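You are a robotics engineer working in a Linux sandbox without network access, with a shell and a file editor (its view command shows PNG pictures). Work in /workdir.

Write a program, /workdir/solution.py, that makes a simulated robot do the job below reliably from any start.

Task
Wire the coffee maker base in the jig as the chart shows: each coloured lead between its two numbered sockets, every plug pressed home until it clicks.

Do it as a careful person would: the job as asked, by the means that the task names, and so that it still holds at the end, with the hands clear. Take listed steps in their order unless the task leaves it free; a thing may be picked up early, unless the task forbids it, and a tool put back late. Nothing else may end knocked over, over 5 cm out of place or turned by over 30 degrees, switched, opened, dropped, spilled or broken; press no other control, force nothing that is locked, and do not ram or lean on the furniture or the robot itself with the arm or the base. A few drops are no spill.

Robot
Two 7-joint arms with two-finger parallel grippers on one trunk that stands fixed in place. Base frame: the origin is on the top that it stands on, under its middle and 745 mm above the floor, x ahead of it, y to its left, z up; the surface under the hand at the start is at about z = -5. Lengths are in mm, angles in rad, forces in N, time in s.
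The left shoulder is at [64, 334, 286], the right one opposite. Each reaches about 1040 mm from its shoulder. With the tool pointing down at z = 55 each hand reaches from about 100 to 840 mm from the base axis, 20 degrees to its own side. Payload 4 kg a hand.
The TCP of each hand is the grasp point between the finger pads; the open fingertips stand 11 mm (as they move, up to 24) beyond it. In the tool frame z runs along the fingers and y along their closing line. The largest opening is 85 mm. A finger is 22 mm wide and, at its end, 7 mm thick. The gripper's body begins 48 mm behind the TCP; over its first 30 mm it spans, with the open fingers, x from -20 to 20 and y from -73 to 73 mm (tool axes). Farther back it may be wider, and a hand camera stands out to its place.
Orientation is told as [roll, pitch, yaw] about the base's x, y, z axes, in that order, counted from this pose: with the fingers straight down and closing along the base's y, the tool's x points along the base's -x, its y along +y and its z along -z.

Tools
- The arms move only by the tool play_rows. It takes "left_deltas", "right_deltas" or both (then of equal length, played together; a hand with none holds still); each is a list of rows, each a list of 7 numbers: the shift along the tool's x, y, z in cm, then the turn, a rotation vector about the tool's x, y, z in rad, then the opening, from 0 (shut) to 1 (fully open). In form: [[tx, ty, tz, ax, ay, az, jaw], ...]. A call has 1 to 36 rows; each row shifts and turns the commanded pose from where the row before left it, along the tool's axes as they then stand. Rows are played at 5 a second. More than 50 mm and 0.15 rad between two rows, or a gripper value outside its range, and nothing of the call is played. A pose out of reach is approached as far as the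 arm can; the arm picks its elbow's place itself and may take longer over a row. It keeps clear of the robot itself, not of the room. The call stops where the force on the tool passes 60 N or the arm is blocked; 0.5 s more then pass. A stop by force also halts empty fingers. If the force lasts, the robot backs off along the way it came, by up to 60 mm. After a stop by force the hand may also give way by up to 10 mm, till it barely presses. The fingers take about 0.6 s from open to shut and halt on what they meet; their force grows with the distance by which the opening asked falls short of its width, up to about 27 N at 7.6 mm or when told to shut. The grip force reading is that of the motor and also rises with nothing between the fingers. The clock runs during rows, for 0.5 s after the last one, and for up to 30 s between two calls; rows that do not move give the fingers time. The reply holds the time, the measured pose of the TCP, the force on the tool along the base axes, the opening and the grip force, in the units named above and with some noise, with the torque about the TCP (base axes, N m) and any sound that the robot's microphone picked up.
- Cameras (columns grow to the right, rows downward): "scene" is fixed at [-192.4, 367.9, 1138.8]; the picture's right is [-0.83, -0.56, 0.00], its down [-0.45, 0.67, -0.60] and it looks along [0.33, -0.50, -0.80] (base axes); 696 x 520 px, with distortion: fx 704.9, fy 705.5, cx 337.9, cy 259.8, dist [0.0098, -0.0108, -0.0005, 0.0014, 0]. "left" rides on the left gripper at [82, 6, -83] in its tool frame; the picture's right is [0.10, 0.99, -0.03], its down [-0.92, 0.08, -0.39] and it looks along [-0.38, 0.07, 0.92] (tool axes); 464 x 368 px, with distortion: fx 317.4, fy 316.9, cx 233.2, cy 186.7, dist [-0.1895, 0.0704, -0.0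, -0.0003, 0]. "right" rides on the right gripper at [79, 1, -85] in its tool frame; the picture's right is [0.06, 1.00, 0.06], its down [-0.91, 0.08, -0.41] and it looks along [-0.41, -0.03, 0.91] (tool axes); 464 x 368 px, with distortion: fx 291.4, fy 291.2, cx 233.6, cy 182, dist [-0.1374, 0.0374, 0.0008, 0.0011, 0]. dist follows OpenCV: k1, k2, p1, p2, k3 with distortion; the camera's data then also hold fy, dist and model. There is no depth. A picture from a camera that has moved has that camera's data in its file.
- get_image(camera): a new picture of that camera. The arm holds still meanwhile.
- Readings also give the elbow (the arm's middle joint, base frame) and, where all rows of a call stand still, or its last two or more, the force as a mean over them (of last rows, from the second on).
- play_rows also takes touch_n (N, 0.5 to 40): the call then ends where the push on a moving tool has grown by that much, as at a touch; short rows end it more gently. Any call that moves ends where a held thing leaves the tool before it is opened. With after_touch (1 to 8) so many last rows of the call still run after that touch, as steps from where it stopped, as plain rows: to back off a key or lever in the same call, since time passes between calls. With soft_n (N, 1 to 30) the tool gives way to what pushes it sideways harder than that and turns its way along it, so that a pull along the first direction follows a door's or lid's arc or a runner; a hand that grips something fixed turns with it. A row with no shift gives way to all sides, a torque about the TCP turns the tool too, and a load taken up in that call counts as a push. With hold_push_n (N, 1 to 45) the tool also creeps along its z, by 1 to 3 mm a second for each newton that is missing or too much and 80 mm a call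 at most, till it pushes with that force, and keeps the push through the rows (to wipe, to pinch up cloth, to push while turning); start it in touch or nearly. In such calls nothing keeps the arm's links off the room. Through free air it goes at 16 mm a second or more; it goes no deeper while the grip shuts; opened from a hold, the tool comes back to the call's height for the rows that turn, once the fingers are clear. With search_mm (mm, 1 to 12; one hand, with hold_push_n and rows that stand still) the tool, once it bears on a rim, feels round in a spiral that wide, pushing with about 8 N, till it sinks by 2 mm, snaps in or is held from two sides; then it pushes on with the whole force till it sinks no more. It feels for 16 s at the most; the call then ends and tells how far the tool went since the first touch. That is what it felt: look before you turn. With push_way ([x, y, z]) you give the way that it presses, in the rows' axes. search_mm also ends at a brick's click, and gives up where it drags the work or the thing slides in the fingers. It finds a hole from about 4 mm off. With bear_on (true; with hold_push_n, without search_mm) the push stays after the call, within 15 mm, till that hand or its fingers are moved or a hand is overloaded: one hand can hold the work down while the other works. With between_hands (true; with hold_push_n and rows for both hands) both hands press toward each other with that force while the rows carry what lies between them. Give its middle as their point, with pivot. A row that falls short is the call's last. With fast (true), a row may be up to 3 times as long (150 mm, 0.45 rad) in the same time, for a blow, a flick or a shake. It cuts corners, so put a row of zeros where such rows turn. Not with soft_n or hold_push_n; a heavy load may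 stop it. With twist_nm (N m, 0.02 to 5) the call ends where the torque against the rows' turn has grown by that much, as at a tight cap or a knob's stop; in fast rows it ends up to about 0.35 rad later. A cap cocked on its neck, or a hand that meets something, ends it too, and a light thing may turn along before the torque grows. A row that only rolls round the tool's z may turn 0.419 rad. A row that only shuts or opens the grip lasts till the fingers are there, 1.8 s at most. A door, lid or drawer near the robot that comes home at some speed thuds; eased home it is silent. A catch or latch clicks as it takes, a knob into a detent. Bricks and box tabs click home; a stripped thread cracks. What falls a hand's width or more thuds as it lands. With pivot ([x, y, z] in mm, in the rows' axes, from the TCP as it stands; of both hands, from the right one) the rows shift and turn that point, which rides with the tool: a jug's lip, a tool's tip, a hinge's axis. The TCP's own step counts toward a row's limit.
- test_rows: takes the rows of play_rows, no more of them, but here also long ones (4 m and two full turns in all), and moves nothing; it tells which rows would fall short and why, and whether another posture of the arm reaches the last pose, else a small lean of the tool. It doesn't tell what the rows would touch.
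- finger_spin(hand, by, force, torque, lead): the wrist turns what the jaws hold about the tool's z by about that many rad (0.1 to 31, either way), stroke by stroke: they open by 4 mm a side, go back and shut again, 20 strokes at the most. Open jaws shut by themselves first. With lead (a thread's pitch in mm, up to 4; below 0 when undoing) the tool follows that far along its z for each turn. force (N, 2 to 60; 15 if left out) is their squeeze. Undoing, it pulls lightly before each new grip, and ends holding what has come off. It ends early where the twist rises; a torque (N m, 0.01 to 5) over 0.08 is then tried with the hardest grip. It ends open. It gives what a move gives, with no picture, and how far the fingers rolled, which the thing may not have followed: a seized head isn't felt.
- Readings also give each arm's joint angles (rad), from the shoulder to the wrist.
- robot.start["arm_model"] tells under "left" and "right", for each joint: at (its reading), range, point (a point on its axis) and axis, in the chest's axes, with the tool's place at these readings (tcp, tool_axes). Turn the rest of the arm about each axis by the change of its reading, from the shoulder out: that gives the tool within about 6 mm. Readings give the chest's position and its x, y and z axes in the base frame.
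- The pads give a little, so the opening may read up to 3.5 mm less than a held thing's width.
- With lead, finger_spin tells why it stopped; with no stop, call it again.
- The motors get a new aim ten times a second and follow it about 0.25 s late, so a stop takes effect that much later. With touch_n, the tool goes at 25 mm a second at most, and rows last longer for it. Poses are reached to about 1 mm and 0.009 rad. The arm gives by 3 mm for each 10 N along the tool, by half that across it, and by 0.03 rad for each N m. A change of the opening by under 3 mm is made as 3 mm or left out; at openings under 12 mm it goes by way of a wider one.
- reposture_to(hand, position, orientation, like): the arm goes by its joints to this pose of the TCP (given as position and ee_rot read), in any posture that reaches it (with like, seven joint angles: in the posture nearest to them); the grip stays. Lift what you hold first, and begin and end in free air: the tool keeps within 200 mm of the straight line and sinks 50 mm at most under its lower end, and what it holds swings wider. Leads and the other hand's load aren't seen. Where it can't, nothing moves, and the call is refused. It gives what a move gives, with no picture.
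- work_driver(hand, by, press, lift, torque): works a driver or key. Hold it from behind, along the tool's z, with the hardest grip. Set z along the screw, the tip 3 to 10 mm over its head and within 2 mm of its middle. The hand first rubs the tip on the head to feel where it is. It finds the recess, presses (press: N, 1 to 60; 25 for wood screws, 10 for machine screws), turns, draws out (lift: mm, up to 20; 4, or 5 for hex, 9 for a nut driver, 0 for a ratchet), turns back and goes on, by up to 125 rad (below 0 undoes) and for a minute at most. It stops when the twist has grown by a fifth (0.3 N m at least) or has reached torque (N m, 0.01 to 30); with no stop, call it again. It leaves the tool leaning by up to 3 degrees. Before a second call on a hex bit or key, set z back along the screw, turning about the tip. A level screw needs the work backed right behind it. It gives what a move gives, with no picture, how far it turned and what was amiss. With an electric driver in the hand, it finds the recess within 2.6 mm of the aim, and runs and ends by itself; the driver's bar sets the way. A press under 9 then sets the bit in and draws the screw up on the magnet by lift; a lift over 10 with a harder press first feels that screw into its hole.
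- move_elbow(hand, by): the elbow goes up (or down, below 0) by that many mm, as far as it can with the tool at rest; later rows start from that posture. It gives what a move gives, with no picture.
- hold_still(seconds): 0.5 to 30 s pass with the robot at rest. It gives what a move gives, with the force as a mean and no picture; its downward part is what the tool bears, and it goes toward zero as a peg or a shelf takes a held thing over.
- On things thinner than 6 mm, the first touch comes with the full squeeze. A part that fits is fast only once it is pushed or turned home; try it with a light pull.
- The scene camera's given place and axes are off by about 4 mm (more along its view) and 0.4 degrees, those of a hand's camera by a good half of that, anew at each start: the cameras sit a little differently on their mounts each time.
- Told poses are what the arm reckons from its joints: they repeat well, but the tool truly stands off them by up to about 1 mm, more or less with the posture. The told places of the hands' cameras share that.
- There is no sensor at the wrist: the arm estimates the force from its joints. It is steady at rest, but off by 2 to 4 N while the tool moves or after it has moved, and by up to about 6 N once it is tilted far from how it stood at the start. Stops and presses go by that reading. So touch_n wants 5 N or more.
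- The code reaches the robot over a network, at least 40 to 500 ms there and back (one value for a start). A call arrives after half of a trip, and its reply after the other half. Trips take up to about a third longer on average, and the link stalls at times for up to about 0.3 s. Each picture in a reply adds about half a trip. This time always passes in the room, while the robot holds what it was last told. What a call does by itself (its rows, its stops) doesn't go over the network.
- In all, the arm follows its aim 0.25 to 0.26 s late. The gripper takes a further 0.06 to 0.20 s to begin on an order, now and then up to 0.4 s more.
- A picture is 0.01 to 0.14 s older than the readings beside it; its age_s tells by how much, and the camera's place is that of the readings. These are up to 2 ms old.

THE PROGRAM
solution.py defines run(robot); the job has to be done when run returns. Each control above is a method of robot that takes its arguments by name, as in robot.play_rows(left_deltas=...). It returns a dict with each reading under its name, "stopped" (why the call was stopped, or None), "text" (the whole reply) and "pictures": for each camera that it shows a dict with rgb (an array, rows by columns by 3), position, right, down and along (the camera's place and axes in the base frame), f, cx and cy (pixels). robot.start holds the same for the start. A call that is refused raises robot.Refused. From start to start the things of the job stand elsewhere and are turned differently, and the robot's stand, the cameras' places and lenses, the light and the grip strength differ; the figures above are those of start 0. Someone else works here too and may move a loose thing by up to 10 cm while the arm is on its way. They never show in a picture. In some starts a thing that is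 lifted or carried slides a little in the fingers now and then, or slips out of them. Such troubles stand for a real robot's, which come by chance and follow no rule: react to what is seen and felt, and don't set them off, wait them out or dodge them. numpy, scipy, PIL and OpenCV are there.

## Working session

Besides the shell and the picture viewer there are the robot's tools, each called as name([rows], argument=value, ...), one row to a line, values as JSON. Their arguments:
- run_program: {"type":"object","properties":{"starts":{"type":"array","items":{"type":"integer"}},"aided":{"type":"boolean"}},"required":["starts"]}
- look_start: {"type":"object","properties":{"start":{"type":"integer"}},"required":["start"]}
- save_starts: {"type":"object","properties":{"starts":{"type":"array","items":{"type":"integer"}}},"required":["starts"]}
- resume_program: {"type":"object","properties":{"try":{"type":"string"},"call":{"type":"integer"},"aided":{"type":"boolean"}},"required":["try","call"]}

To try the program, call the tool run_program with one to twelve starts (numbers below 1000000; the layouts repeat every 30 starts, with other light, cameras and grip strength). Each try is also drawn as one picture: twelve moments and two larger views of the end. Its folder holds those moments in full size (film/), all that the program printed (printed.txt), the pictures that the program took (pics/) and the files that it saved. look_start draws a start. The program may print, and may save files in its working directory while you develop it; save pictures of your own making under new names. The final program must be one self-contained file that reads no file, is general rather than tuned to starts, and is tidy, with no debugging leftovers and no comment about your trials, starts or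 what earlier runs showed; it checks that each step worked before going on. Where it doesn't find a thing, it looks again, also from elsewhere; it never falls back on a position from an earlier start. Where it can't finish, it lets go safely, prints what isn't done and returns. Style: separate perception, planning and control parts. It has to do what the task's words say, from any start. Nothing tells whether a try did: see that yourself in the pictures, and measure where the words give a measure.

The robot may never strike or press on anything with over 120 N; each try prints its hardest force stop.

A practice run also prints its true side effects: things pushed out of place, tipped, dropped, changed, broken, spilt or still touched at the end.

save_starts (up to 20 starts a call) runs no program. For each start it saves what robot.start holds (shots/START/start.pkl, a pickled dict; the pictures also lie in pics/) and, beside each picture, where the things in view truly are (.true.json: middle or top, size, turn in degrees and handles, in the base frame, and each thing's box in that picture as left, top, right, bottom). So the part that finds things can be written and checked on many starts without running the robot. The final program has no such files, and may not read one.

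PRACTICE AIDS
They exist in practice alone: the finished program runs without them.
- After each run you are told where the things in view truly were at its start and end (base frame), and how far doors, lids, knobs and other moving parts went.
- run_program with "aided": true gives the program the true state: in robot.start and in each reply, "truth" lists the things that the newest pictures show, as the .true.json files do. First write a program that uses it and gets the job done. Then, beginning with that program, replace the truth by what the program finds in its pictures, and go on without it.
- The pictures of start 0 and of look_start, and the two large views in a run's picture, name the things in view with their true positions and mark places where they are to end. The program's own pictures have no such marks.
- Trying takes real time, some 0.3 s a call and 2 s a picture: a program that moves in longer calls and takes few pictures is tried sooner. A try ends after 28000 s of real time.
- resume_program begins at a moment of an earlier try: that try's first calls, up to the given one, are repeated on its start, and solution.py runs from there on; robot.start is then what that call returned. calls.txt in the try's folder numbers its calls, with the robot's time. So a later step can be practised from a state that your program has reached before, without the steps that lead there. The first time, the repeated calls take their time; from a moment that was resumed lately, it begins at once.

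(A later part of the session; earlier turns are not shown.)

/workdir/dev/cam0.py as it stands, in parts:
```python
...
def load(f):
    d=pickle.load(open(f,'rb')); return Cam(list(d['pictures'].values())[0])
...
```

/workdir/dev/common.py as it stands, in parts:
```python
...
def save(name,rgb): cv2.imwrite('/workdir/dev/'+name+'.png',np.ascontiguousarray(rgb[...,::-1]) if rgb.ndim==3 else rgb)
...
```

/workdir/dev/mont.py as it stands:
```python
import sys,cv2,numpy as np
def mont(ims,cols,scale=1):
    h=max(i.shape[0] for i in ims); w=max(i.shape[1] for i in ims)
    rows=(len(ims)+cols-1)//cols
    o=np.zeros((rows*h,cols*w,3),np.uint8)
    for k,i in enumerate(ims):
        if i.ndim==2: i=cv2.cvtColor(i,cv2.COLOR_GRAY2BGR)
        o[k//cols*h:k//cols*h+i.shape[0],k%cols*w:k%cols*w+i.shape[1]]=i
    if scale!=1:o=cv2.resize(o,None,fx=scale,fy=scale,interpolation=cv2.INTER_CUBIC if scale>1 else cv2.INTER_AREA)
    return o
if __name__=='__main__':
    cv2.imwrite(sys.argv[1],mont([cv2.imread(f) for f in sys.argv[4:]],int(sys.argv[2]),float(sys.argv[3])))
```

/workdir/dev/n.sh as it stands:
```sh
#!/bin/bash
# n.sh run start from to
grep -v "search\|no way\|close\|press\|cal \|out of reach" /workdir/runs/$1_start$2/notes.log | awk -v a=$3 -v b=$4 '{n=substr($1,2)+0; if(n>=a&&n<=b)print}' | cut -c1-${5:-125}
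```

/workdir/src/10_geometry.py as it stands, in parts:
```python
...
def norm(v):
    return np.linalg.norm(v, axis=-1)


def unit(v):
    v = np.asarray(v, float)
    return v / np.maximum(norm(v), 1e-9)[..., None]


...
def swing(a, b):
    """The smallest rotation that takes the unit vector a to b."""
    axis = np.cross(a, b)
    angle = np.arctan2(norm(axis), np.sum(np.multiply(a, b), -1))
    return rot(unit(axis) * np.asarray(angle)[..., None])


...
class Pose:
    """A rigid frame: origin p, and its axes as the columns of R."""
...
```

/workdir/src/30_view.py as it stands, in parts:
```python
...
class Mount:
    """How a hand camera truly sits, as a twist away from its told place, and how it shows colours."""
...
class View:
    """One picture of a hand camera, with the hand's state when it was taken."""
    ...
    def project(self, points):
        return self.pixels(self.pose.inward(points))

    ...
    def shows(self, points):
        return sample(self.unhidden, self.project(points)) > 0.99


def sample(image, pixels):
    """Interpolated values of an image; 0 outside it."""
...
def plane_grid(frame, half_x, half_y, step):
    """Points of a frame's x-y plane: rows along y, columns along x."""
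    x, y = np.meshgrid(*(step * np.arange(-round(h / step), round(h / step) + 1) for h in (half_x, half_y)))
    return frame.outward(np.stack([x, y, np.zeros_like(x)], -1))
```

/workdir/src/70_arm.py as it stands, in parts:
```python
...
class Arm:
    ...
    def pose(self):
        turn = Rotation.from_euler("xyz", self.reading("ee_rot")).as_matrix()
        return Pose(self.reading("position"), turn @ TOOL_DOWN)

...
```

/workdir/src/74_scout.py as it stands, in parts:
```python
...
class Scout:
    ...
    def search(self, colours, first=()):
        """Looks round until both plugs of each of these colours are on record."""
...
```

```bash
cd /workdir && grep -v "search\|no way\|close\|cal \|entry" runs/016_start12/notes.log | cut -c1-130 | head -90
```

```text
#63 measure right 4 0.19 0.17 3.94 err[0.22 -0.58 0.61] yaw0 tilt90/90
#64 MOVE brown 18.9 r x-18>0 h70 x t14/14 turn-30 s21 to[-59.4 278.9]
#71 grip 1.50 14.24 [-1.00 0.80 0.20] [90.4] err[-0.78 -0.58 0.62] yaw1 tilt90/90
#76 laid err[-0.74 -0.96 0.87] yaw-2 tilt91/90
#95 measure left 5 0.36 0.08 4.00 err[-0.86 0.01 0.21] yaw1 tilt91/90
#98 MOVE brown 17.2 r x-51>0 h78 x t14/14 turn15 s36 to[-60.0 251.8]
#105 grip 1.50 14.24 [-0.20 1.10 0.50] [90.4] err[0.14 0.01 0.21] yaw1 tilt91/89
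#110 laid err[2.4 -0.5 -0.1] yaw-9 tilt91/95
#127 measure right 5 0.19 0.06 4.00 err[-0.08 0.23 0.00] yaw-1 tilt90/90
#130 MOVE brown 9.9 l x-53>0 h45 x t40/50 turn-49
#137 grip 14.80 14.24 [1.7 -0.6 4.4] [90.8] err[1.9 3.2 0.0] yaw-9 tilt90/91
#142 aim -1.10 False err[1.7 -1.4 2.9] yaw3 tilt0/8
#146 probe [0.20 0.20 -0.99] [1.6 -0.3 -6.9] [3.3 -0.4 1.2] err[1.7 0.1 3.2] yaw2 tilt1/3
#147 in err[0.25 0.34 -0.13] yaw2 tilt0/4
#164 measure left 5 0.49 0.04 4.00 err[-0.25 0.52 0.95] yaw1 tilt90/90
#167 MOVE brown 18.1 r x-41>0 h89 x t0/0 turn135 s21 to[-60.1 251.3]
#174 grip 0.00 14.24 [0.50 0.10 0.40] [73.0] err[-0.25 0.52 0.96] yaw1 tilt90/90
#176 SETBACK the fingers missed a brown plug
#191 measure right 5 0.50 0.06 4.00 err[-0.01 -0.13 0.12] yaw-1 tilt90/90
#193 unwound right [-1.3 0.2 -0.2 1.4 0.0 1.5 -0.0]
#194 MOVE brown 17.7 l x-41>0 h118 x t0/0 turn60 s21 to[124.0 235.1]
#201 grip 0.00 14.24 [-0.4 0.2 1.8] [73.9] err[0.99 0.87 -0.88] yaw12 tilt90/89
#203 SETBACK the fingers missed a brown plug
#218 measure left 5 0.48 0.06 4.00 err[0.27 0.21 0.88] yaw1 tilt89/90
#221 MOVE brown 25.2 r x-41>0 h105 x t14/14 turn150 s4 to[-60.2 250.6]
#225 SETBACK a brown plug seems to have been moved
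#240 measure right 5 0.53 0.04 4.00 err[0.72 -0.07 0.92] yaw-0 tilt91/90
#242 unwound right [-1.3 0.2 -0.2 1.4 0.0 1.5 -0.0]
#243 MOVE brown 22.2 l x-41>0 h51 x t20/20 turn-210 s21 to[-185.1 250.9]
#250 grip 0.00 14.24 [-0.50 -0.10 -0.20] [74.6] err[-1.3 3.9 -0.1] yaw20 tilt91/88
#252 SETBACK the fingers missed a brown plug
#258 measure left 2 0.19 1.00 1.90 err[0.44 0.03 -0.24] yaw-0 tilt0/0
#259 MOVE red 3.9 l x-27>5 h-75 x t0/0 turn12
#266 grip 14.10 14.26 [0.5 1.4 0.5] [90.2] err[-0.56 0.02 -0.23] yaw-0 tilt0/0
#270 aim 0.30 False err[0.28 0.47 0.57] yaw-0 tilt0/0
#274 probe [0.00 0.00 -0.28] [-0.0 0.3 -10.4] [-1.5 8.4 19.8] err[-0.39 0.52 0.06] yaw-0 tilt0/0
#276 press 40.00 0.00 [0.4 1.3 1.0] 1
#276 in err[-0.28 0.32 0.28] yaw-0 tilt0/0
#284 measure left 2 0.18 1.00 1.95 err[0.18 1.10 -0.24] yaw0 tilt0/0
#285 MOVE red 3.8 l x-73>4 h-120 x t0/0 turn-75
#292 grip 14.40 14.26 [1.7 -2.2 0.7] [90.9] err[-0.82 1.10 -0.23] yaw0 tilt0/1
#296 aim None False err[0.3 0.2 2.7] yaw0 tilt0/3
#300 probe [0.00 0.00 -0.64] [-0.1 -0.4 -2.5] [1.7 0.2 3.5] err[0.5 0.1 2.0] yaw0 tilt0/3
#305 probe [0.00 -0.40 0.41] [-0.3 -0.5 -2.5] [0.0 0.7 4.0] err[0.3 0.0 2.0] yaw0 tilt0/3
#310 probe [-0.20 -0.40 0.63] [-0.5 -0.4 -2.4] [0.1 0.4 3.8] err[0.0 0.2 2.1] yaw0 tilt0/3
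#315 probe [-0.20 -0.40 0.70] [-0.2 -0.6 -2.4] [-1.0 0.8 4.3] err[0.3 -0.0 2.1] yaw0 tilt0/3
#320 probe [-0.20 -0.40 0.75] [-0.2 -0.6 -2.3] [0.1 1.6 3.5] err[0.3 -0.0 2.2] yaw0 tilt0/3
#325 probe [-0.20 -0.40 0.72] [-0.0 -0.2 -5.3] [-0.2 0.9 3.9] err[0.50 0.38 -0.81] yaw0 tilt0/3
#327 press 40.00 5.60 [-0.1 -1.5 0.9] 2
#328 press 40.00 0.00 [0.10 -0.70 0.30] 2
#328 in err[0.51 0.53 0.28] yaw0 tilt0/3
#336 measure left 2 0.16 1.00 1.85 err[-0.53 0.60 -0.21] yaw0 tilt0/0
#337 MOVE blue 3.1 l x27>2 h75 x t0/0 turn-18
#344 grip 14.40 14.24 [0.30 1.10 0.10] [90.3] err[-0.53 0.60 -0.21] yaw-1 tilt0/0
#348 aim None False err[0.06 0.58 0.30] yaw-1 tilt0/0
#352 probe [0.00 0.00 -0.64] [-0.2 0.1 -7.5] [0.4 -0.8 -3.1] err[0.00 0.27 -0.00] yaw0 tilt0/0
#354 press 40.00 0.20 [-0.8 1.0 1.3] 3
#354 in err[0.3 0.1 -1.7] yaw0 tilt0/0
#362 measure left 2 0.14 1.00 2.00 err[-0.06 -0.21 -0.24] yaw1 tilt0/0
#363 MOVE blue 1.9 l x73>6 h75 x t0/0 turn-64
#370 grip 14.10 14.24 [1.4 -0.1 -0.3] [91.1] err[-0.06 -0.21 -0.24] yaw0 tilt0/0
#374 aim 0.10 [-0.28 -0.03 0.00] err[-0.61 0.01 0.46] yaw-1 tilt0/0
#378 probe [0.00 0.00 -0.20] [-0.0 -0.8 -1.4] [0.3 0.5 2.1] err[-0.58 0.50 0.06] yaw-0 tilt0/0
#383 probe [0.00 -0.40 -0.11] [0.3 -0.1 -4.8] [0.9 1.7 2.2] err[-0.28 0.20 -0.34] yaw-0 tilt0/0
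#386 press 40.00 5.70 [0.7 1.4 5.5] 4
#387 press 40.00 0.00 [1.8 1.3 1.8] 4
#387 in err[-0.28 0.36 0.26] yaw0 tilt0/0
#395 measure left 2 0.19 1.00 2.00 err[0.33 0.94 -0.26] yaw-1 tilt0/0
#396 MOVE green 4.4 l x28>8 h-60 x t0/0 turn28
#403 grip 14.10 14.26 [-0.90 1.00 -0.50] [90.6] err[-0.66 0.93 -0.25] yaw0 tilt0/0
#407 aim 0.55 False err[-0.20 1.06 0.06] yaw-0 tilt0/0
#411 probe [0.00 -0.20 -0.39] [-0.2 -0.8 -1.5] [-1.2 1.2 1.1] err[-0.72 1.05 -0.04] yaw-0 tilt0/0
#416 probe [0.20 -0.40 -0.07] [-0.2 0.6 -8.3] [1.3 0.1 -4.8] err[0.30 0.46 0.16] yaw-0 tilt0/0
#418 press 40.00 1.80 [0.00 0.90 0.00] 5
#419 press 40.00 0.00 [0.20 1.00 0.40] 5
#419 in err[-0.46 -0.12 0.27] yaw0 tilt0/0
#429 measure right 2 0.16 1.00 2.00 err[-0.05 -0.18 -0.23] yaw-0 tilt0/0
#430 MOVE green 2.4 r x74>7 h-45 x t0/0 turn134
#434 SETBACK a green plug seems to have been moved
#445 measure left 3 0.12 0.09 3.00 err[0.28 0.84 -1.13] yaw1 tilt1/0
#446 MOVE green 3.5 l x74>7 h-45 x t1/0 turn133
#453 grip 14.40 14.26 [0.70 0.40 0.60] [90.5] err[0.27 0.84 -1.12] yaw1 tilt1/1
#457 aim -0.15 False err[-0.12 0.21 -0.04] yaw1 tilt0/2
#461 probe [0.00 0.00 -0.12] [0.6 -0.1 -2.0] [-0.2 -0.5 1.2] err[-0.65 0.44 -0.55] yaw1 tilt0/1
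#466 probe [0.20 0.00 0.18] [0.1 -0.3 -2.0] [0.5 0.1 2.4] err[-0.12 0.21 -0.54] yaw-0 tilt0/1
#471 probe [0.40 -0.40 0.27] [-0.9 -0.6 -2.1] [-0.3 -0.2 2.9] err[-0.12 -0.09 -0.64] yaw-0 tilt0/1
#476 probe [0.40 -0.40 0.37] [-0.5 -0.4 -1.8] [-0.1 -0.2 3.2] err[-0.72 0.11 -0.34] yaw-0 tilt0/1
#481 probe [0.40 -0.60 0.32] [-0.3 0.3 -10.3] [1.6 -1.1 -10.4] err[-0.52 -0.19 0.16] yaw-0 tilt0/1
#483 press 40.00 0.10 [-0.3 2.1 -1.2] 6
#483 in err[-0.23 -0.47 0.27] yaw0 tilt0/1
```

View /workdir/runs/016_start12/film.png

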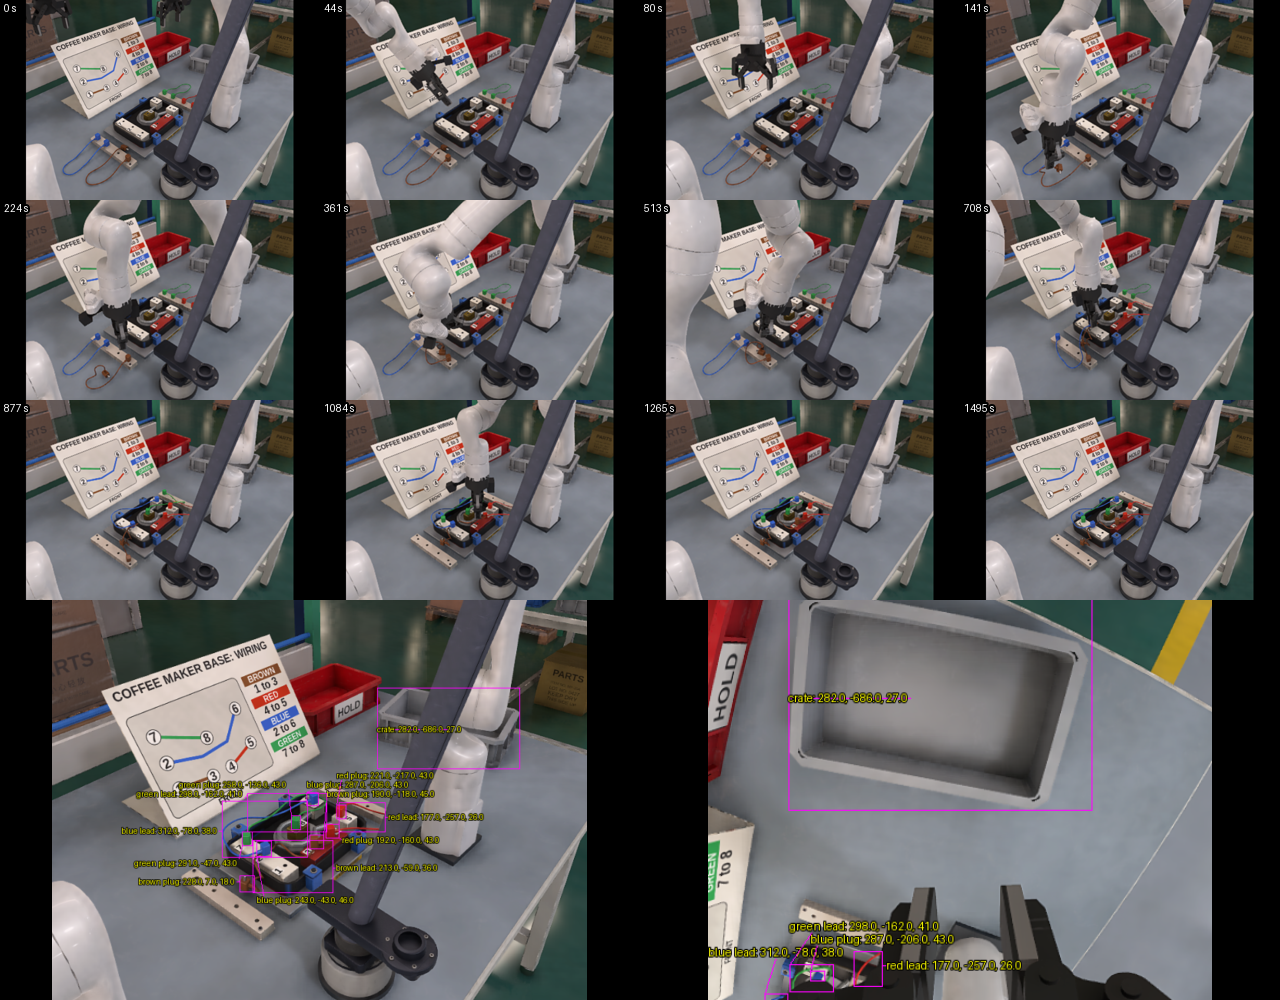

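```bash
cd /workdir && cat > dev/t22.py <<'E'
import re,sys,glob
for d in sorted(glob.glob(f'/workdir/runs/{sys.argv[1]}_*')):
    C={int(l.split()[0][1:]):l for l in open(d+'/calls.log') if l[0]=='#'}
    out=[];cur=[];np_=0
    for l in open(d+'/notes.log'):
        if l[0]!='#': continue
        n=int(l.split()[0][1:]); k=l.split()[1]
        if k=='aim': np_=0
        if k=='probe':
            a=re.findall(r'\[([^\]]*)\]',l); np_+=1; z=float(a[1].split()[2]); n0=n; z0=float(re.search(r' p\[([^\]]*)',C[n])[1].split(',')[2])
        if k=='in':
            s=[m for m in range(n0,n+1) if 'snap' in C[m]]
            zz=lambda m: z+float(re.search(r' p\[([^\]]*)',C[m])[1].split(',')[2])-z0
            e=re.search(r'err\[([^\]]*)',l)
            if s: out.append(f"{np_}p{'S' if 'stopped' in C[n0] else 'n'}{z:.1f}/{s[0]-n0}/{zz(n):.1f}"+(f"({float(e[1].split()[2]):.1f})" if e else ''))
    print(d.split('start')[1],' '.join(out))
E
python3 dev/t22.py 016
```

```text
0 5pn-8.0/1/-9.6(-0.4) 1pS-10.0/0/-10.2(-0.3) 1pn-5.6/2/-10.4(-0.3) 1pn-6.5/1/-9.2(-0.3) 1pn-10.2/0/-10.3(-0.3) 3pn-4.3/4/-8.7(-0.3) 1pS-10.4/0/-10.4(-0.3) 2pS-7.7/0/-8.7(-0.3)
11 1pn-10.2/0/-10.4(-0.0) 1pn-10.0/0/-9.7(0.1) 1pn-10.1/0/-10.0(0.0) 1pS-10.4/0/-10.4(0.0) 1pn-10.2/0/-10.0(0.1) 1pn-10.1/0/-10.1(0.1) 1pS-10.3/0/-10.1(0.1) 1pn-11.3/0/-11.0(0.1)
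12 1pn-10.4/0/-10.4(0.3) 6pS-5.3/2/-10.9(0.3) 1pS-7.5/2/-7.7(-1.7) 2pS-4.8/2/-10.5(0.3) 2pS-8.3/2/-10.1(0.3) 5pS-10.3/0/-10.4(0.3) 1pS-9.4/0/-8.9(-0.8)
17 1pn-8.0/1/-10.0(1.0) 1pS-4.5/2/-10.0(0.9) 2pS-4.7/2/-9.3(0.8) 4pS-5.0/2/-10.2(0.8) 1pS-8.6/0/-9.6(0.7) 1pS-4.0/2/-9.6(0.7) 2pS-5.5/2/-9.6(-0.5)
2 6pn-8.9/0/-10.5(0.1) 1pn-10.2/0/-10.2(-0.0) 2pn-10.8/0/-12.5(-0.2) 1pn-8.8/0/-8.8(-0.2) 1pn-10.2/0/-10.2(-0.1) 1pS-10.7/0/-10.6(-0.1) 1pS-10.1/0/-10.1(-0.0) 1pS-10.4/0/-10.3(-0.1)
22 4pS-6.6/2/-10.1(-0.3) 2pn-9.3/0/-9.6(-0.3) 1pS-6.1/2/-9.8(-0.3) 1pn-6.7/1/-10.1(-0.3) 1pS-6.8/2/-10.0(-0.2) 1pn-5.4/2/-10.2(-0.2) 1pS-10.5/0/-10.5(-0.2) 1pS-6.5/2/-10.1(-0.2)
25 4pS-6.4/2/-9.8(-0.0) 2pS-5.3/2/-9.9(0.0) 1pS-7.4/2/-9.8(-0.1) 1pn-5.2/2/-10.1(-0.1) 2pn-7.8/1/-9.8(-0.1) 1pS-7.6/2/-10.2(-0.1) 1pS-5.2/2/-10.0(-0.1) 1pS-6.3/2/-10.1(-0.1)
5 1pn-9.5/0/-9.5(0.3) 1pS-9.8/0/-9.8(0.4) 1pn-8.1/0/-9.8(0.4) 1pn-7.5/1/-9.6(0.3) 1pn-9.7/0/-9.7(0.3) 2pn-6.8/1/-9.9(-0.8) 7pS-8.5/0/-11.5(-0.7) 2pn-8.8/0/-8.8(0.3)
6 2pS-8.2/2/-10.6(0.7) 1pS-7.2/2/-10.3(0.5) 1pS-9.8/0/-9.8(0.1) 1pn-5.0/2/-10.5(-0.1) 1pn-7.7/1/-10.1(-0.0) 1pn-6.6/1/-10.1(0.0) 1pS-7.0/2/-10.4(0.0) 1pn-10.0/0/-9.9(0.0)
9 2pn-8.0/1/-9.5(-0.1) 3pS-6.3/2/-9.3(0.2) 1pn-6.8/1/-9.9(0.2) 1pn-7.3/1/-8.0(-1.8) 2pS-6.7/2/-9.7(0.2) 3pn-6.7/1/-9.5(0.2) 2pn-6.9/1/-9.4(0.2) 2pS-6.1/2/-9.4(0.2)
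```

```bash
cd /workdir && cat dev/t20.py; cat > dev/t23.py <<'E'
# t23.py run colour x y : truth track of the plug that ends near x,y
import pickle,glob,sys,numpy as np
last=None
for f in sorted(glob.glob(f'/workdir/runs/{sys.argv[1]}/v*.pkl')):
    T=[t for t in pickle.load(open(f,'rb'))['truth'] if t['name']==sys.argv[2]+' plug' and np.hypot(t['centre'][0]-float(sys.argv[3]),t['centre'][1]-float(sys.argv[4]))<12]
    if T:
        s={k:v for k,v in T[0].items() if k not in('box','boxes','name','handles')}
        if s!=last: print(f[-8:-4],s); last=s
E
python3 dev/t23.py 016_start12 blue 243 -43 | cut -c1-250| head; python3 dev/t23.py 016_start12 blue 287 -206 | cut -c1-250 | head -4;python3 dev/t23.py 016_start9 red 218 -206 | cut -c1-250 | head -5; python3 dev/t23.py 016_start12 brown 190 -118 | cut -c1-250| head; grep -E "^#(35[1-5]) " runs/016_start12/calls.log | sed 's/ q\[[^]]*\]//' | cut -c1-150
```

```text
exec(open('/workdir/dev/common.py').read())
a=sys.argv[1:]; ims=[]
for i in range(0,len(a),3):
    for f in sorted(glob.glob(f'/workdir/runs/{a[i]}/v*.pkl')):
        n=int(f[-8:-4])
        if int(a[i+1])<=n<=int(a[i+2]):
            im=np.ascontiguousarray(pickle.load(open(f,'rb'))['pic']['rgb']); cv2.putText(im,str(n),(4,24),0,.8,(255,255,0),2); ims.append(im)
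save('m1',mont(ims,min(len(ims),3 if len(ims)<=6 else 4),.8 if len(ims)<=6 else .65))
0348 {'centre': [243.0, -44.0, 68.0], 'size': [14.0, 22.0, 30.0], 'yaw': 166.0, 'tilt': 0, 'foot_top_z': [53.0, 83.0]}
0359 {'centre': [243.0, -43.0, 45.0], 'size': [14.0, 22.0, 30.0], 'yaw': 165.0, 'tilt': 2, 'foot_top_z': [30.0, 61.0]}
0392 {'centre': [243.0, -43.0, 46.0], 'size': [14.0, 22.0, 30.0], 'yaw': 165.0, 'tilt': 3, 'foot_top_z': [30.0, 61.0]}
0374 {'centre': [288.0, -206.0, 98.0], 'size': [14.0, 22.0, 30.0], 'yaw': 166.0, 'tilt': 0, 'foot_top_z': [83.0, 113.0]}
0392 {'centre': [287.0, -206.0, 43.0], 'size': [14.0, 22.0, 30.0], 'yaw': 165.0, 'tilt': 0, 'foot_top_z': [28.0, 58.0]}
0273 {'centre': [218.0, -206.0, 97.0], 'size': [13.0, 21.0, 28.0], 'yaw': 136.0, 'tilt': 0, 'foot_top_z': [83.0, 111.0]}
0284 {'centre': [218.0, -206.0, 43.0], 'size': [13.0, 21.0, 28.0], 'yaw': 135.0, 'tilt': 1, 'foot_top_z': [29.0, 57.0]}
0385 {'centre': [218.0, -206.0, 43.0], 'size': [13.0, 21.0, 28.0], 'yaw': 136.0, 'tilt': 2, 'foot_top_z': [28.0, 57.0]}
0411 {'centre': [218.0, -206.0, 43.0], 'size': [13.0, 21.0, 28.0], 'yaw': 136.0, 'tilt': 2, 'foot_top_z': [28.0, 58.0]}
0540 {'centre': [190.0, -117.0, 68.0], 'size': [14.0, 22.0, 30.0], 'yaw': -45.0, 'tilt': 3, 'foot_top_z': [53.0, 84.0]}
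0551 {'centre': [190.0, -118.0, 45.0], 'size': [14.0, 22.0, 30.0], 'yaw': -45.0, 'tilt': 4, 'foot_top_z': [29.0, 61.0]}
#351 958s t=704.5 play_rows left 3 {'touch_n': 10.0} p[242.0, -47.2, 79.3] F[-0.6, -0.3, 0.3] w14.4 
#352 971s t=708.2 play_rows left 15 {'touch_n': 28.0} p[241.8, -47.1, 69.6] F[0.4, -0.8, -3.1] w14.4 ["stopped in row 15 (left hand): the force on the
#353 974s t=709.2 play_rows left 1  p[241.8, -47.1, 69.6] F[0.3, -0.5, -3.9] w14.4 
#354 986s t=712.9 play_rows left 17 {'touch_n': 40.0} p[241.7, -47.1, 69.4] F[-0.8, 1.0, 1.3] w14.4 ['heard: snap', "stopped in row 14 (left hand): th
#355 989s t=714.3 play_rows left 2  p[241.7, -46.8, 68.2] F[-0.7, 0.7, 0.4] w22.9 
```

```bash
cd /workdir && cat > dev/t24.py <<'E'
# crops round a point: t24.py run x y z from to [more groups]
exec(open('/workdir/dev/common.py').read())
a=sys.argv[1:]; ims=[]; HALF=float(__import__('os').environ.get('H',32))
for i in range(0,len(a),6):
    P=np.array(a[i+1:i+4],float); row=[]
    for f in sorted(glob.glob(f'/workdir/runs/{a[i]}/v*.pkl')):
        n=int(f[-8:-4])
        if int(a[i+4])<=n<=int(a[i+5]):
            x=pickle.load(open(f,'rb')); m=Mount(); m.twist=x['twist']; v=View(x['pic'],m,Pose(x['p'],x['R']),x['w'])
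            px=v.project(P)
            if not(0<px[0]<464 and 0<px[1]<368): continue
            fr=Pose(P,swing(v.pose.R[:,2],unit(P-v.pose.p))@v.pose.R)
            im=np.ascontiguousarray((255*(sample(v.rgb,v.project(plane_grid(fr,HALF,HALF,HALF/100)))/255.)**.75).astype(np.uint8)); cv2.putText(im,str(n),(2,14),0,.5,(255,255,0),1); row.append((norm(P-v.pose.p)+300*unit(v.pose.p-P)[2]+200*(not v.shows(P)),n,im))
    row=[r[2] for r in sorted(sorted(row,key=lambda r:r[0])[:6],key=lambda r:r[1])]; ims+=row+[np.zeros_like(row[0])]*(6-len(row))
save('m1',mont(ims,6,1))
E
python3 dev/t24.py 016_start12 243 -43 42 348 800 016_start9 218 -206 40 273 500 016_start12 190 -118 42 540 800
```

```text
(no output)
```

View /workdir/dev/m1.png

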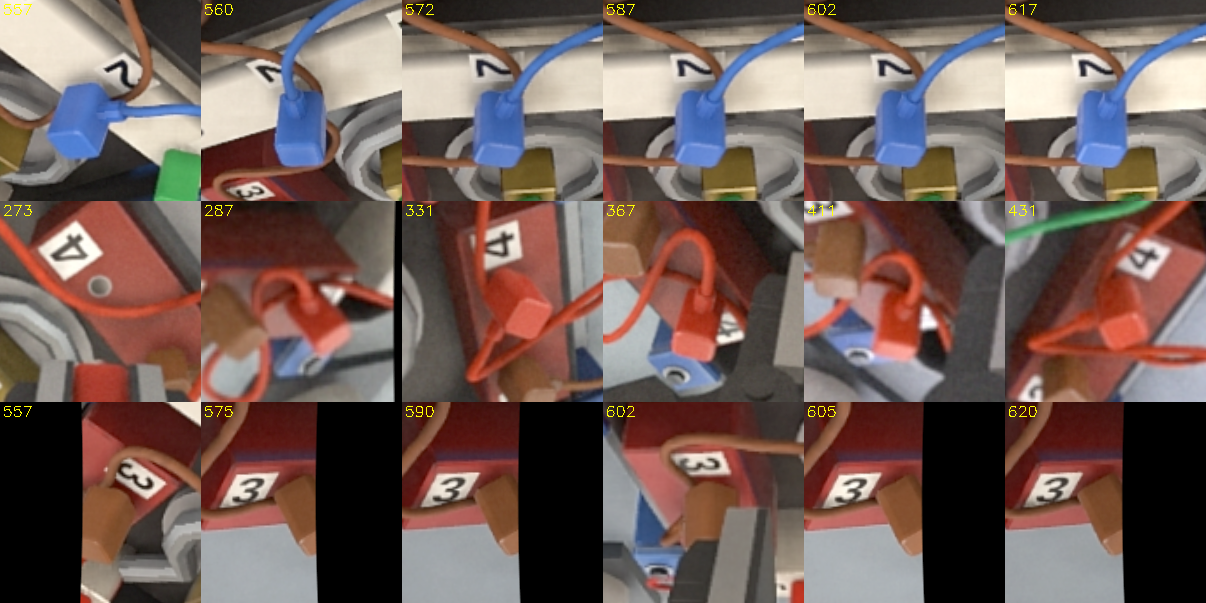

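```bash
cd /workdir && ls runs/016_start12/v0[01]*.pkl | sed 's/.*v0//;s/.pkl//' | tr '\n' ' '; python3 dev/t20.py 016_start12 60 67 016_start12 78 86 016_start12 111 118 016_start12 131 155
```

```text
007 010 013 016 019 022 025 030 033 036 039 042 045 048 051 054 057 060 063 067 083 086 089 092 095 101 115 118 121 124 127 133 142 152 155 158 161 164 170 179 182 185 188 191 197 
```

View /workdir/dev/m1.png

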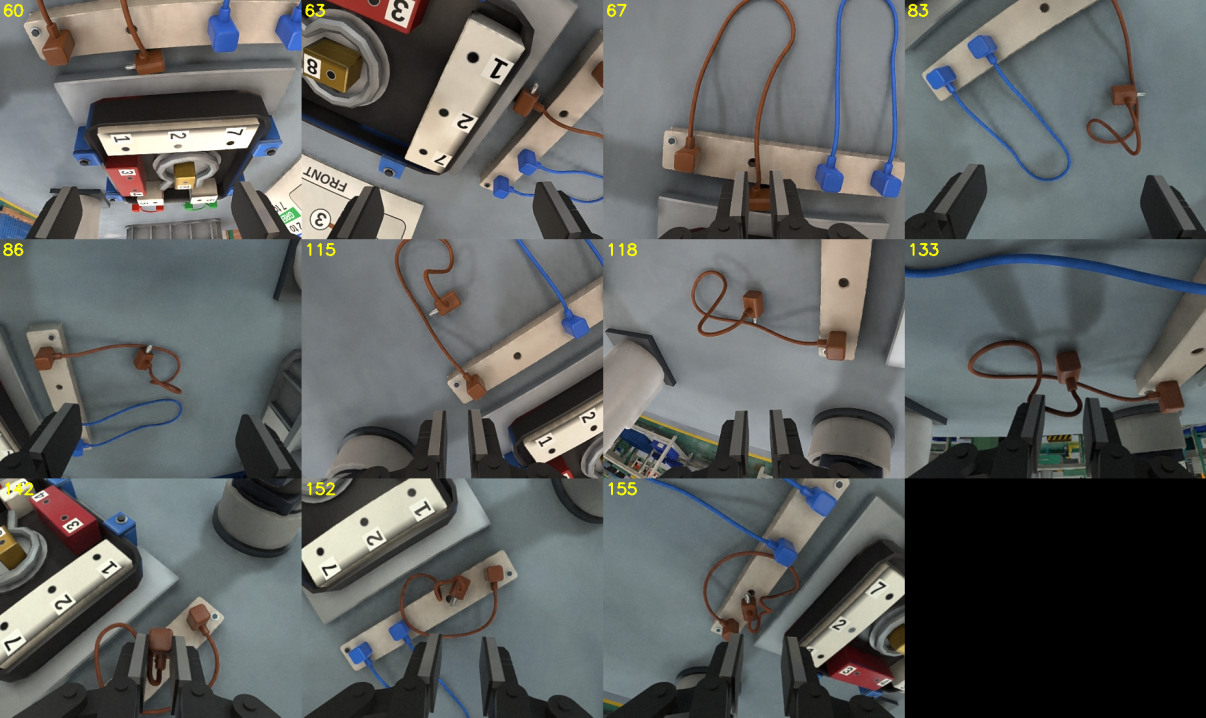

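```bash
cd /workdir && for s in 0 2 5 6 11 17; do echo "== $s"; grep "MOVE\|SETB\|laid\|NOT" runs/016_start$s/notes.log | grep -v " x t0/0 turn[-0-9]*$" | cut -c1-100 | head -14; done
```

```text
== 0
#63 MOVE brown 2.6 l x-88>3 h150 x t3/0 turn28
#119 MOVE brown 17.5 l x-14>0 h149 x t0/0 turn15 s13 to[-155.0 91.0]
#131 laid err[1.8 -6.8 10.1] yaw-177 tilt95/46
#142 SETBACK a brown plug is no longer where it was
#164 MOVE brown 10.1 l x-198>0 h30 x t2/60 turn-20
#195 MOVE brown 4.2 r x-78>1 h135 x t1/10 turn-242
#225 MOVE red 4.6 l x-28>5 h-75 x t10/10 turn17
#252 MOVE red 5.2 l x-75>4 h-120 y t10/10 turn-71
#345 MOVE green 5.1 r x28>8 h-60 x t20/20 turn32
#375 SETBACK a green plug seems to have been moved
#382 MOVE green 4.6 r x75>7 h-60 y t0/0 turn122
== 2
#147 MOVE red 7.1 l x-26>5 h-75 y t25/10 turn-81
#180 MOVE red 3.5 l x-75>4 h-120 x t10/10 turn-33
== 5
#224 MOVE green 23.0 r x74>0 h-110 x t0/0 turn-45 s28 to[134.1 -203.4]
#236 laid err[1.9 0.6 1.1] yaw2 tilt91/90
#253 MOVE green 18.1 l x122>8 h15 y t30/60 turn110
#304 SETBACK the left hand didn't arrive (out of reach)
#313 MOVE green 5.2 r x26>7 h-90 x t10/10 turn-104
#346 NOT HOME red 4
#451 SETBACK not both plugs were found of: red
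#554 SETBACK not both plugs were found of: red
#658 SETBACK not both plugs were found of: red
#761 SETBACK not both plugs were found of: red
#864 SETBACK not both plugs were found of: red
#967 SETBACK not both plugs were found of: red
#1070 SETBACK not both plugs were found of: red
#1184 SETBACK not both plugs were found of: red
== 6
#130 MOVE red 18.3 r x-8>0 h177 y t14/14 turn-60 s36 to[123.1 -234.9]
#142 laid err[13.9 -10.5 -1.2] yaw-5 tilt83/83
#157 MOVE red 10.0 r x104>0 h-75 y t62/30 turn109
#187 MOVE red 8.0 r x-73>4 h-120 y t30/30 turn-56
#218 MOVE red 3.4 l x-28>5 h-105 x t12/10 turn40
#300 MOVE green 4.7 r x28>8 h-45 x t10/10 turn40
#331 SETBACK a green plug seems to have been moved
#338 MOVE green 4.4 r x74>7 h-45 x t20/20 turn131
== 11
#109 MOVE red 4.4 l x-76>4 h-150 x t10/10 turn-63
#137 MOVE red 2.7 r x-28>5 h-135 x t10/10 turn17
#171 MOVE blue 6.2 l x30>0 h120 y t7/20 turn-119
#257 MOVE green 5.5 r x22>8 h-30 x t2/0 turn9
== 17
#191 MOVE blue 15.3 l x74>0 h94 x t14/14 turn-45 s20 to[-134.9 250.5]
#204 laid err[3.2 -0.4 1.7] yaw13 tilt91/90
#219 MOVE blue 8.3 l x-128>0 h135 y t51/40 turn52
#250 MOVE blue 8.4 l x-60>0 h150 y t37/50 turn-6
#281 MOVE blue 9.6 l x-61>0 h150 y t40/50 turn-11
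#312 MOVE blue 10.6 l x-61>0 h150 y t41/50 turn-14
#343 MOVE blue 14.1 l x-62>0 h105 x t32/32 turn-60 s21 to[-159.8 223.6]
#352 SETBACK the fingers missed a blue plug
#367 MOVE blue 11.4 r x-60>0 h-135 y t39/50 turn53
#465 MOVE blue 4.1 l x67>2 h90 x t19/0 turn-134
#500 SETBACK a blue plug is no longer where it was
#521 MOVE blue 17.5 r x31>0 h76 x t14/14 turn-105 s52 to[8.0 222.0]
#529 SETBACK the fingers missed a blue plug
#544 MOVE blue 17.5 l x32>0 h77 y t14/14 turn-105 s52 to[8.1 222.1]
```

```bash
cd /workdir && dev/n.sh 016 17 185 300; python3 dev/t20.py 016_start17 188 196 016_start17 205 212 016_start17 220 244 016_start17 251 272
```

```text
#190 measure left 4 0.18 0.17 4.00 err[-0.29 0.26 0.84] yaw2 tilt90/90
#191 MOVE blue 15.3 l x74>0 h94 x t14/14 turn-45 s20 to[-134.9 250.5]
#194 entry (0.16 1.00 [0.02 -0.25 0.58] 0.05) err[-0.29 0.25 0.84] yaw2 tilt90/90
#198 grip 0.80 13.87 [0.20 -0.50 -0.10] [95.0] err[-0.29 0.25 0.84] yaw2 tilt90/90
#204 laid err[3.2 -0.4 1.7] yaw13 tilt91/90
#218 measure left 4 0.17 0.17 4.00 err[0.03 0.12 0.71] yaw104 tilt91/90
#219 MOVE blue 8.3 l x-128>0 h135 y t51/40 turn52
#222 entry (0.07 1.00 [0.02 -0.33 -0.60] 0.07) err[0.02 0.12 0.71] yaw104 tilt91/90
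#226 grip 14.10 13.87 [0.10 1.10 0.50] [96.1] err[0.02 1.12 0.71] yaw-138 tilt91/90
#230 aim 0.05 [-1.4 -1.1 0.0] err[-0.55 -0.56 0.96] yaw1 tilt0/1
#234 probe [0.00 0.00 -0.06] [0.1 0.2 -9.2] [1.3 -0.4 1.7] err[-0.73 -0.06 0.64] yaw1 tilt0/1
#235 in err[0.58 0.98 -0.09] yaw1 tilt0/1
#249 measure left 4 0.18 0.16 4.00 err[-0.18 0.37 0.63] yaw56 tilt87/90
#250 MOVE blue 8.4 l x-60>0 h150 y t37/50 turn-6
#253 entry (0.07 1.00 [-0.65 0.02 0.29] 0.02) err[-0.17 0.37 0.63] yaw56 tilt87/90
#257 grip 14.10 13.87 [0.0 -1.2 1.3] [95.5] err[-0.17 0.37 0.63] yaw-60 tilt87/90
#261 aim -1.30 False err[-1.2 0.2 0.0] yaw-0 tilt0/3
#265 probe [0.00 0.00 0.38] [0.1 -0.4 -10.2] [0.3 -1.9 1.2] err[-0.05 -0.33 -0.40] yaw-0 tilt0/3
#266 in err[-0.05 0.16 -0.09] yaw0 tilt0/3
#280 measure left 4 0.23 0.16 4.00 err[-0.05 -0.10 0.67] yaw152 tilt90/90
#281 MOVE blue 9.6 l x-61>0 h150 y t40/50 turn-11
#284 entry (0.09 1.00 [-0.19 -0.10 -0.07] 0.04) err[-0.05 -0.11 0.67] yaw152 tilt90/90
#288 grip 14.10 13.87 [-0.90 -0.20 0.90] [95.9] err[-0.05 -0.11 0.67] yaw56 tilt90/90
#292 aim -1.10 False err[-0.71 -0.33 -0.16] yaw-0 tilt0/0
#296 probe [0.00 0.00 0.32] [0.1 -0.4 -10.8] [0.2 -1.0 1.9] err[0.04 -0.31 0.06] yaw0 tilt0/0
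#297 in err[-0.05 1.16 0.91] yaw0 tilt0/0
```

View /workdir/dev/m1.png

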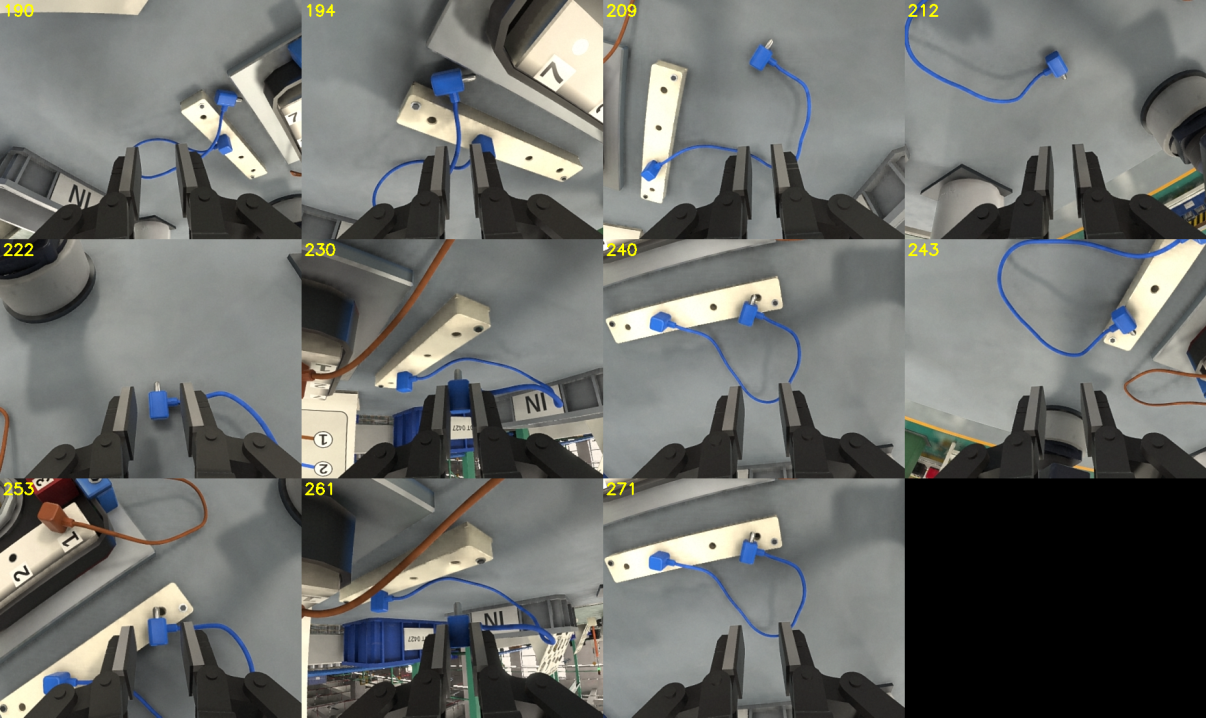

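```bash
cd /workdir && dev/n.sh 016 17 465 640 | grep -v "probe\|aim" | head -24; grep search runs/016_start17/notes.log | tail -3; echo; dev/n.sh 016 12 525 600 | head -12; grep search runs/016_start12/notes.log | tail -3;  echo; dev/n.sh 016 12 430 434;  dev/n.sh 016 0 370 375; dev/n.sh 016 6 326 331; grep -E "^#(30[2-4]) " runs/016_start5/calls.log | cut -c1-330;  python3 dev/t20.py 016_start17 494 500 016_start17 524 524 016_start17 600 612 016_start12 433 433 016_start0 374 374 016_start12 551 557 016_start5 340 346
```

```text
#465 MOVE blue 4.1 l x67>2 h90 x t19/0 turn-134
#468 entry (0.16 1.00 [1.2 -0.1 -1.8] 0.01) err[-0.08 -0.13 0.12] yaw0 tilt19/20
#472 grip 14.10 13.87 [-1.4 -1.2 1.3] [95.8] err[-1.08 -0.13 0.12] yaw0 tilt19/16
#489 in err[0.48 0.37 -0.46] yaw0 tilt0/3
#500 SETBACK a blue plug is no longer where it was
#518 measure left 4 0.28 0.18 3.98 err[-0.44 0.75 0.48] yaw1 tilt121/122
#521 MOVE blue 17.5 r x31>0 h76 x t14/14 turn-105 s52 to[8.0 222.0]
#527 grip 0.00 13.88 [1.0 1.1 2.3] [90.4] err[-0.44 0.75 0.48] yaw1 tilt121/121
#529 SETBACK the fingers missed a blue plug
#541 measure right 4 0.27 0.16 3.98 err[0.57 0.64 0.41] yaw-0 tilt120/121
#544 MOVE blue 17.5 l x32>0 h77 y t14/14 turn-105 s52 to[8.1 222.1]
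#550 grip 0.80 13.88 [1.3 -1.4 1.5] [95.1] err[-0.43 -0.36 0.41] yaw-0 tilt120/121
#555 laid err[-15.9 -42.6 -0.3] yaw17 tilt120/173
#566 SETBACK a blue plug is no longer where it was
#608 measure left 5 0.48 0.05 4.00 err[-0.61 -0.47 0.43] yaw0 tilt127/127
#609 MOVE blue 25.4 l x13>0 h-1 x t0/0 turn-60 s4 to[-32.8 251.2]
#612 entry (0.67 1.00 [-0.2 0.1 -7.8] 0.05) err[0.39 0.53 0.43] yaw0 tilt127/125
#613 SETBACK a blue plug seems to have been moved
#628 measure left 5 0.56 0.05 4.00 err[0.17 -0.77 0.15] yaw-1 tilt117/119
#631 MOVE blue 17.5 r x12>0 h24 x t0/0 turn-30 s28 to[-133.2 221.9]
#634 entry (0.44 1.00 [1.2 0.4 -5.9] 0.23) err[0.17 -0.77 0.15] yaw-1 tilt117/119
#638 grip 0.00 13.88 [1.0 1.3 1.4] [79.7] err[-2.8 0.2 0.2] yaw-8 tilt117/116
#640 SETBACK the fingers missed a blue plug
#865 search blue [-0.5 79.6 55.5] 0.14
#865 search blue [7.5 253.4 20.7] 0.58
#874 search blue [-9.0 249.0 7.8] 0.32

#527 measure right 4 0.21 0.08 4.00 err[-0.26 -0.47 -0.31] yaw0 tilt16/15
#528 MOVE brown 4.7 r x-77>3 h-135 x t16/0 turn-113
#531 entry (0.23 1.00 [0.8 0.1 -2.4] 0.02) err[-0.26 -0.47 -0.31] yaw0 tilt16/15
#535 grip 14.10 14.24 [0.3 1.3 0.3] [90.9] err[-0.26 -0.47 -0.31] yaw0 tilt16/15
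#540 aim None [0.07 -0.34 -0.00] err[-0.32 -0.78 0.76] yaw0 tilt0/3
#544 probe [0.00 0.00 -0.64] [-0.9 -1.1 -9.4] [-2.3 -0.2 4.1] err[0.04 -0.60 0.07] yaw0 tilt1/3
#546 in err[0.70 0.79 -0.75] yaw0 tilt0/3
#563 measure right 5 0.52 0.09 3.80 err[0.16 -0.29 0.06] yaw1 tilt173/172
#563 SETBACK no hand can take a brown plug
#578 measure right 5 0.46 0.09 3.87 err[0.10 -0.39 0.20] yaw-0 tilt172/172
#578 SETBACK no hand can take a brown plug
#593 measure right 5 0.46 0.09 3.87 err[0.13 -0.41 0.18] yaw0 tilt172/172
#723 search brown [-7.3 137.4 22.2] 0.46
#741 search brown [-7.1 137.2 22.9] 0.34
#741 search brown [-7.0 137.2 22.9] 0.38

#430 MOVE green 2.4 r x74>7 h-45 x t0/0 turn134
#433 entry (0.63 1.00 [1.0 -0.3 -2.2] 0.08) err[-0.05 -0.18 -0.22] yaw-0 tilt0/0
#434 SETBACK a green plug seems to have been moved
#370 measure right 2 0.14 1.00 2.00 err[-0.57 0.26 -0.35] yaw-1 tilt0/0
#371 MOVE green 2.2 r x75>7 h-45 x t0/0 turn138
#374 entry (0.60 1.00 [1.12 0.13 0.03] 0.08) err[-0.56 0.26 -0.35] yaw-1 tilt0/0
#375 SETBACK a green plug seems to have been moved
#326 measure right 2 0.16 1.00 2.00 err[-0.28 -0.02 -0.50] yaw-1 tilt0/0
#327 MOVE green 2.1 r x74>7 h-45 x t0/0 turn132
#330 entry (0.97 1.00 [1.5 0.2 -0.5] 0.06) err[-0.28 -0.02 -0.51] yaw-1 tilt0/0
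#331 SETBACK a green plug seems to have been moved
#302 813s t=582.2 play_rows left 17 {'touch_n': 39.8} p[271.5, -147.0, 63.2] F[0.6, 0.0, 0.0] w13.7 q[0.9, 1.18, -0.07, 2.46, 0.35, -1.66, 0.25] ["stopped in row 16 (left hand): the force on the tool changed by as much as was asked; the commanded pose now lies on the row's line, as far along as the tool got"]
#303 815s t=583.5 play_rows left 2  p[271.5, -147.0, 63.2] F[0.7, 0.1, 0.1] w21.6 q[0.9, 1.18, -0.07, 2.46, 0.35, -1.66, 0.25] 
#304 816s t=585.4 play_rows left 5  p[269.2, -138.2, 114.0] F[1.1, 1.5, 0.6] w21.6 q[0.65, 1.07, -0.38, 2.53, 0.3, -1.5, 0.48] 
```

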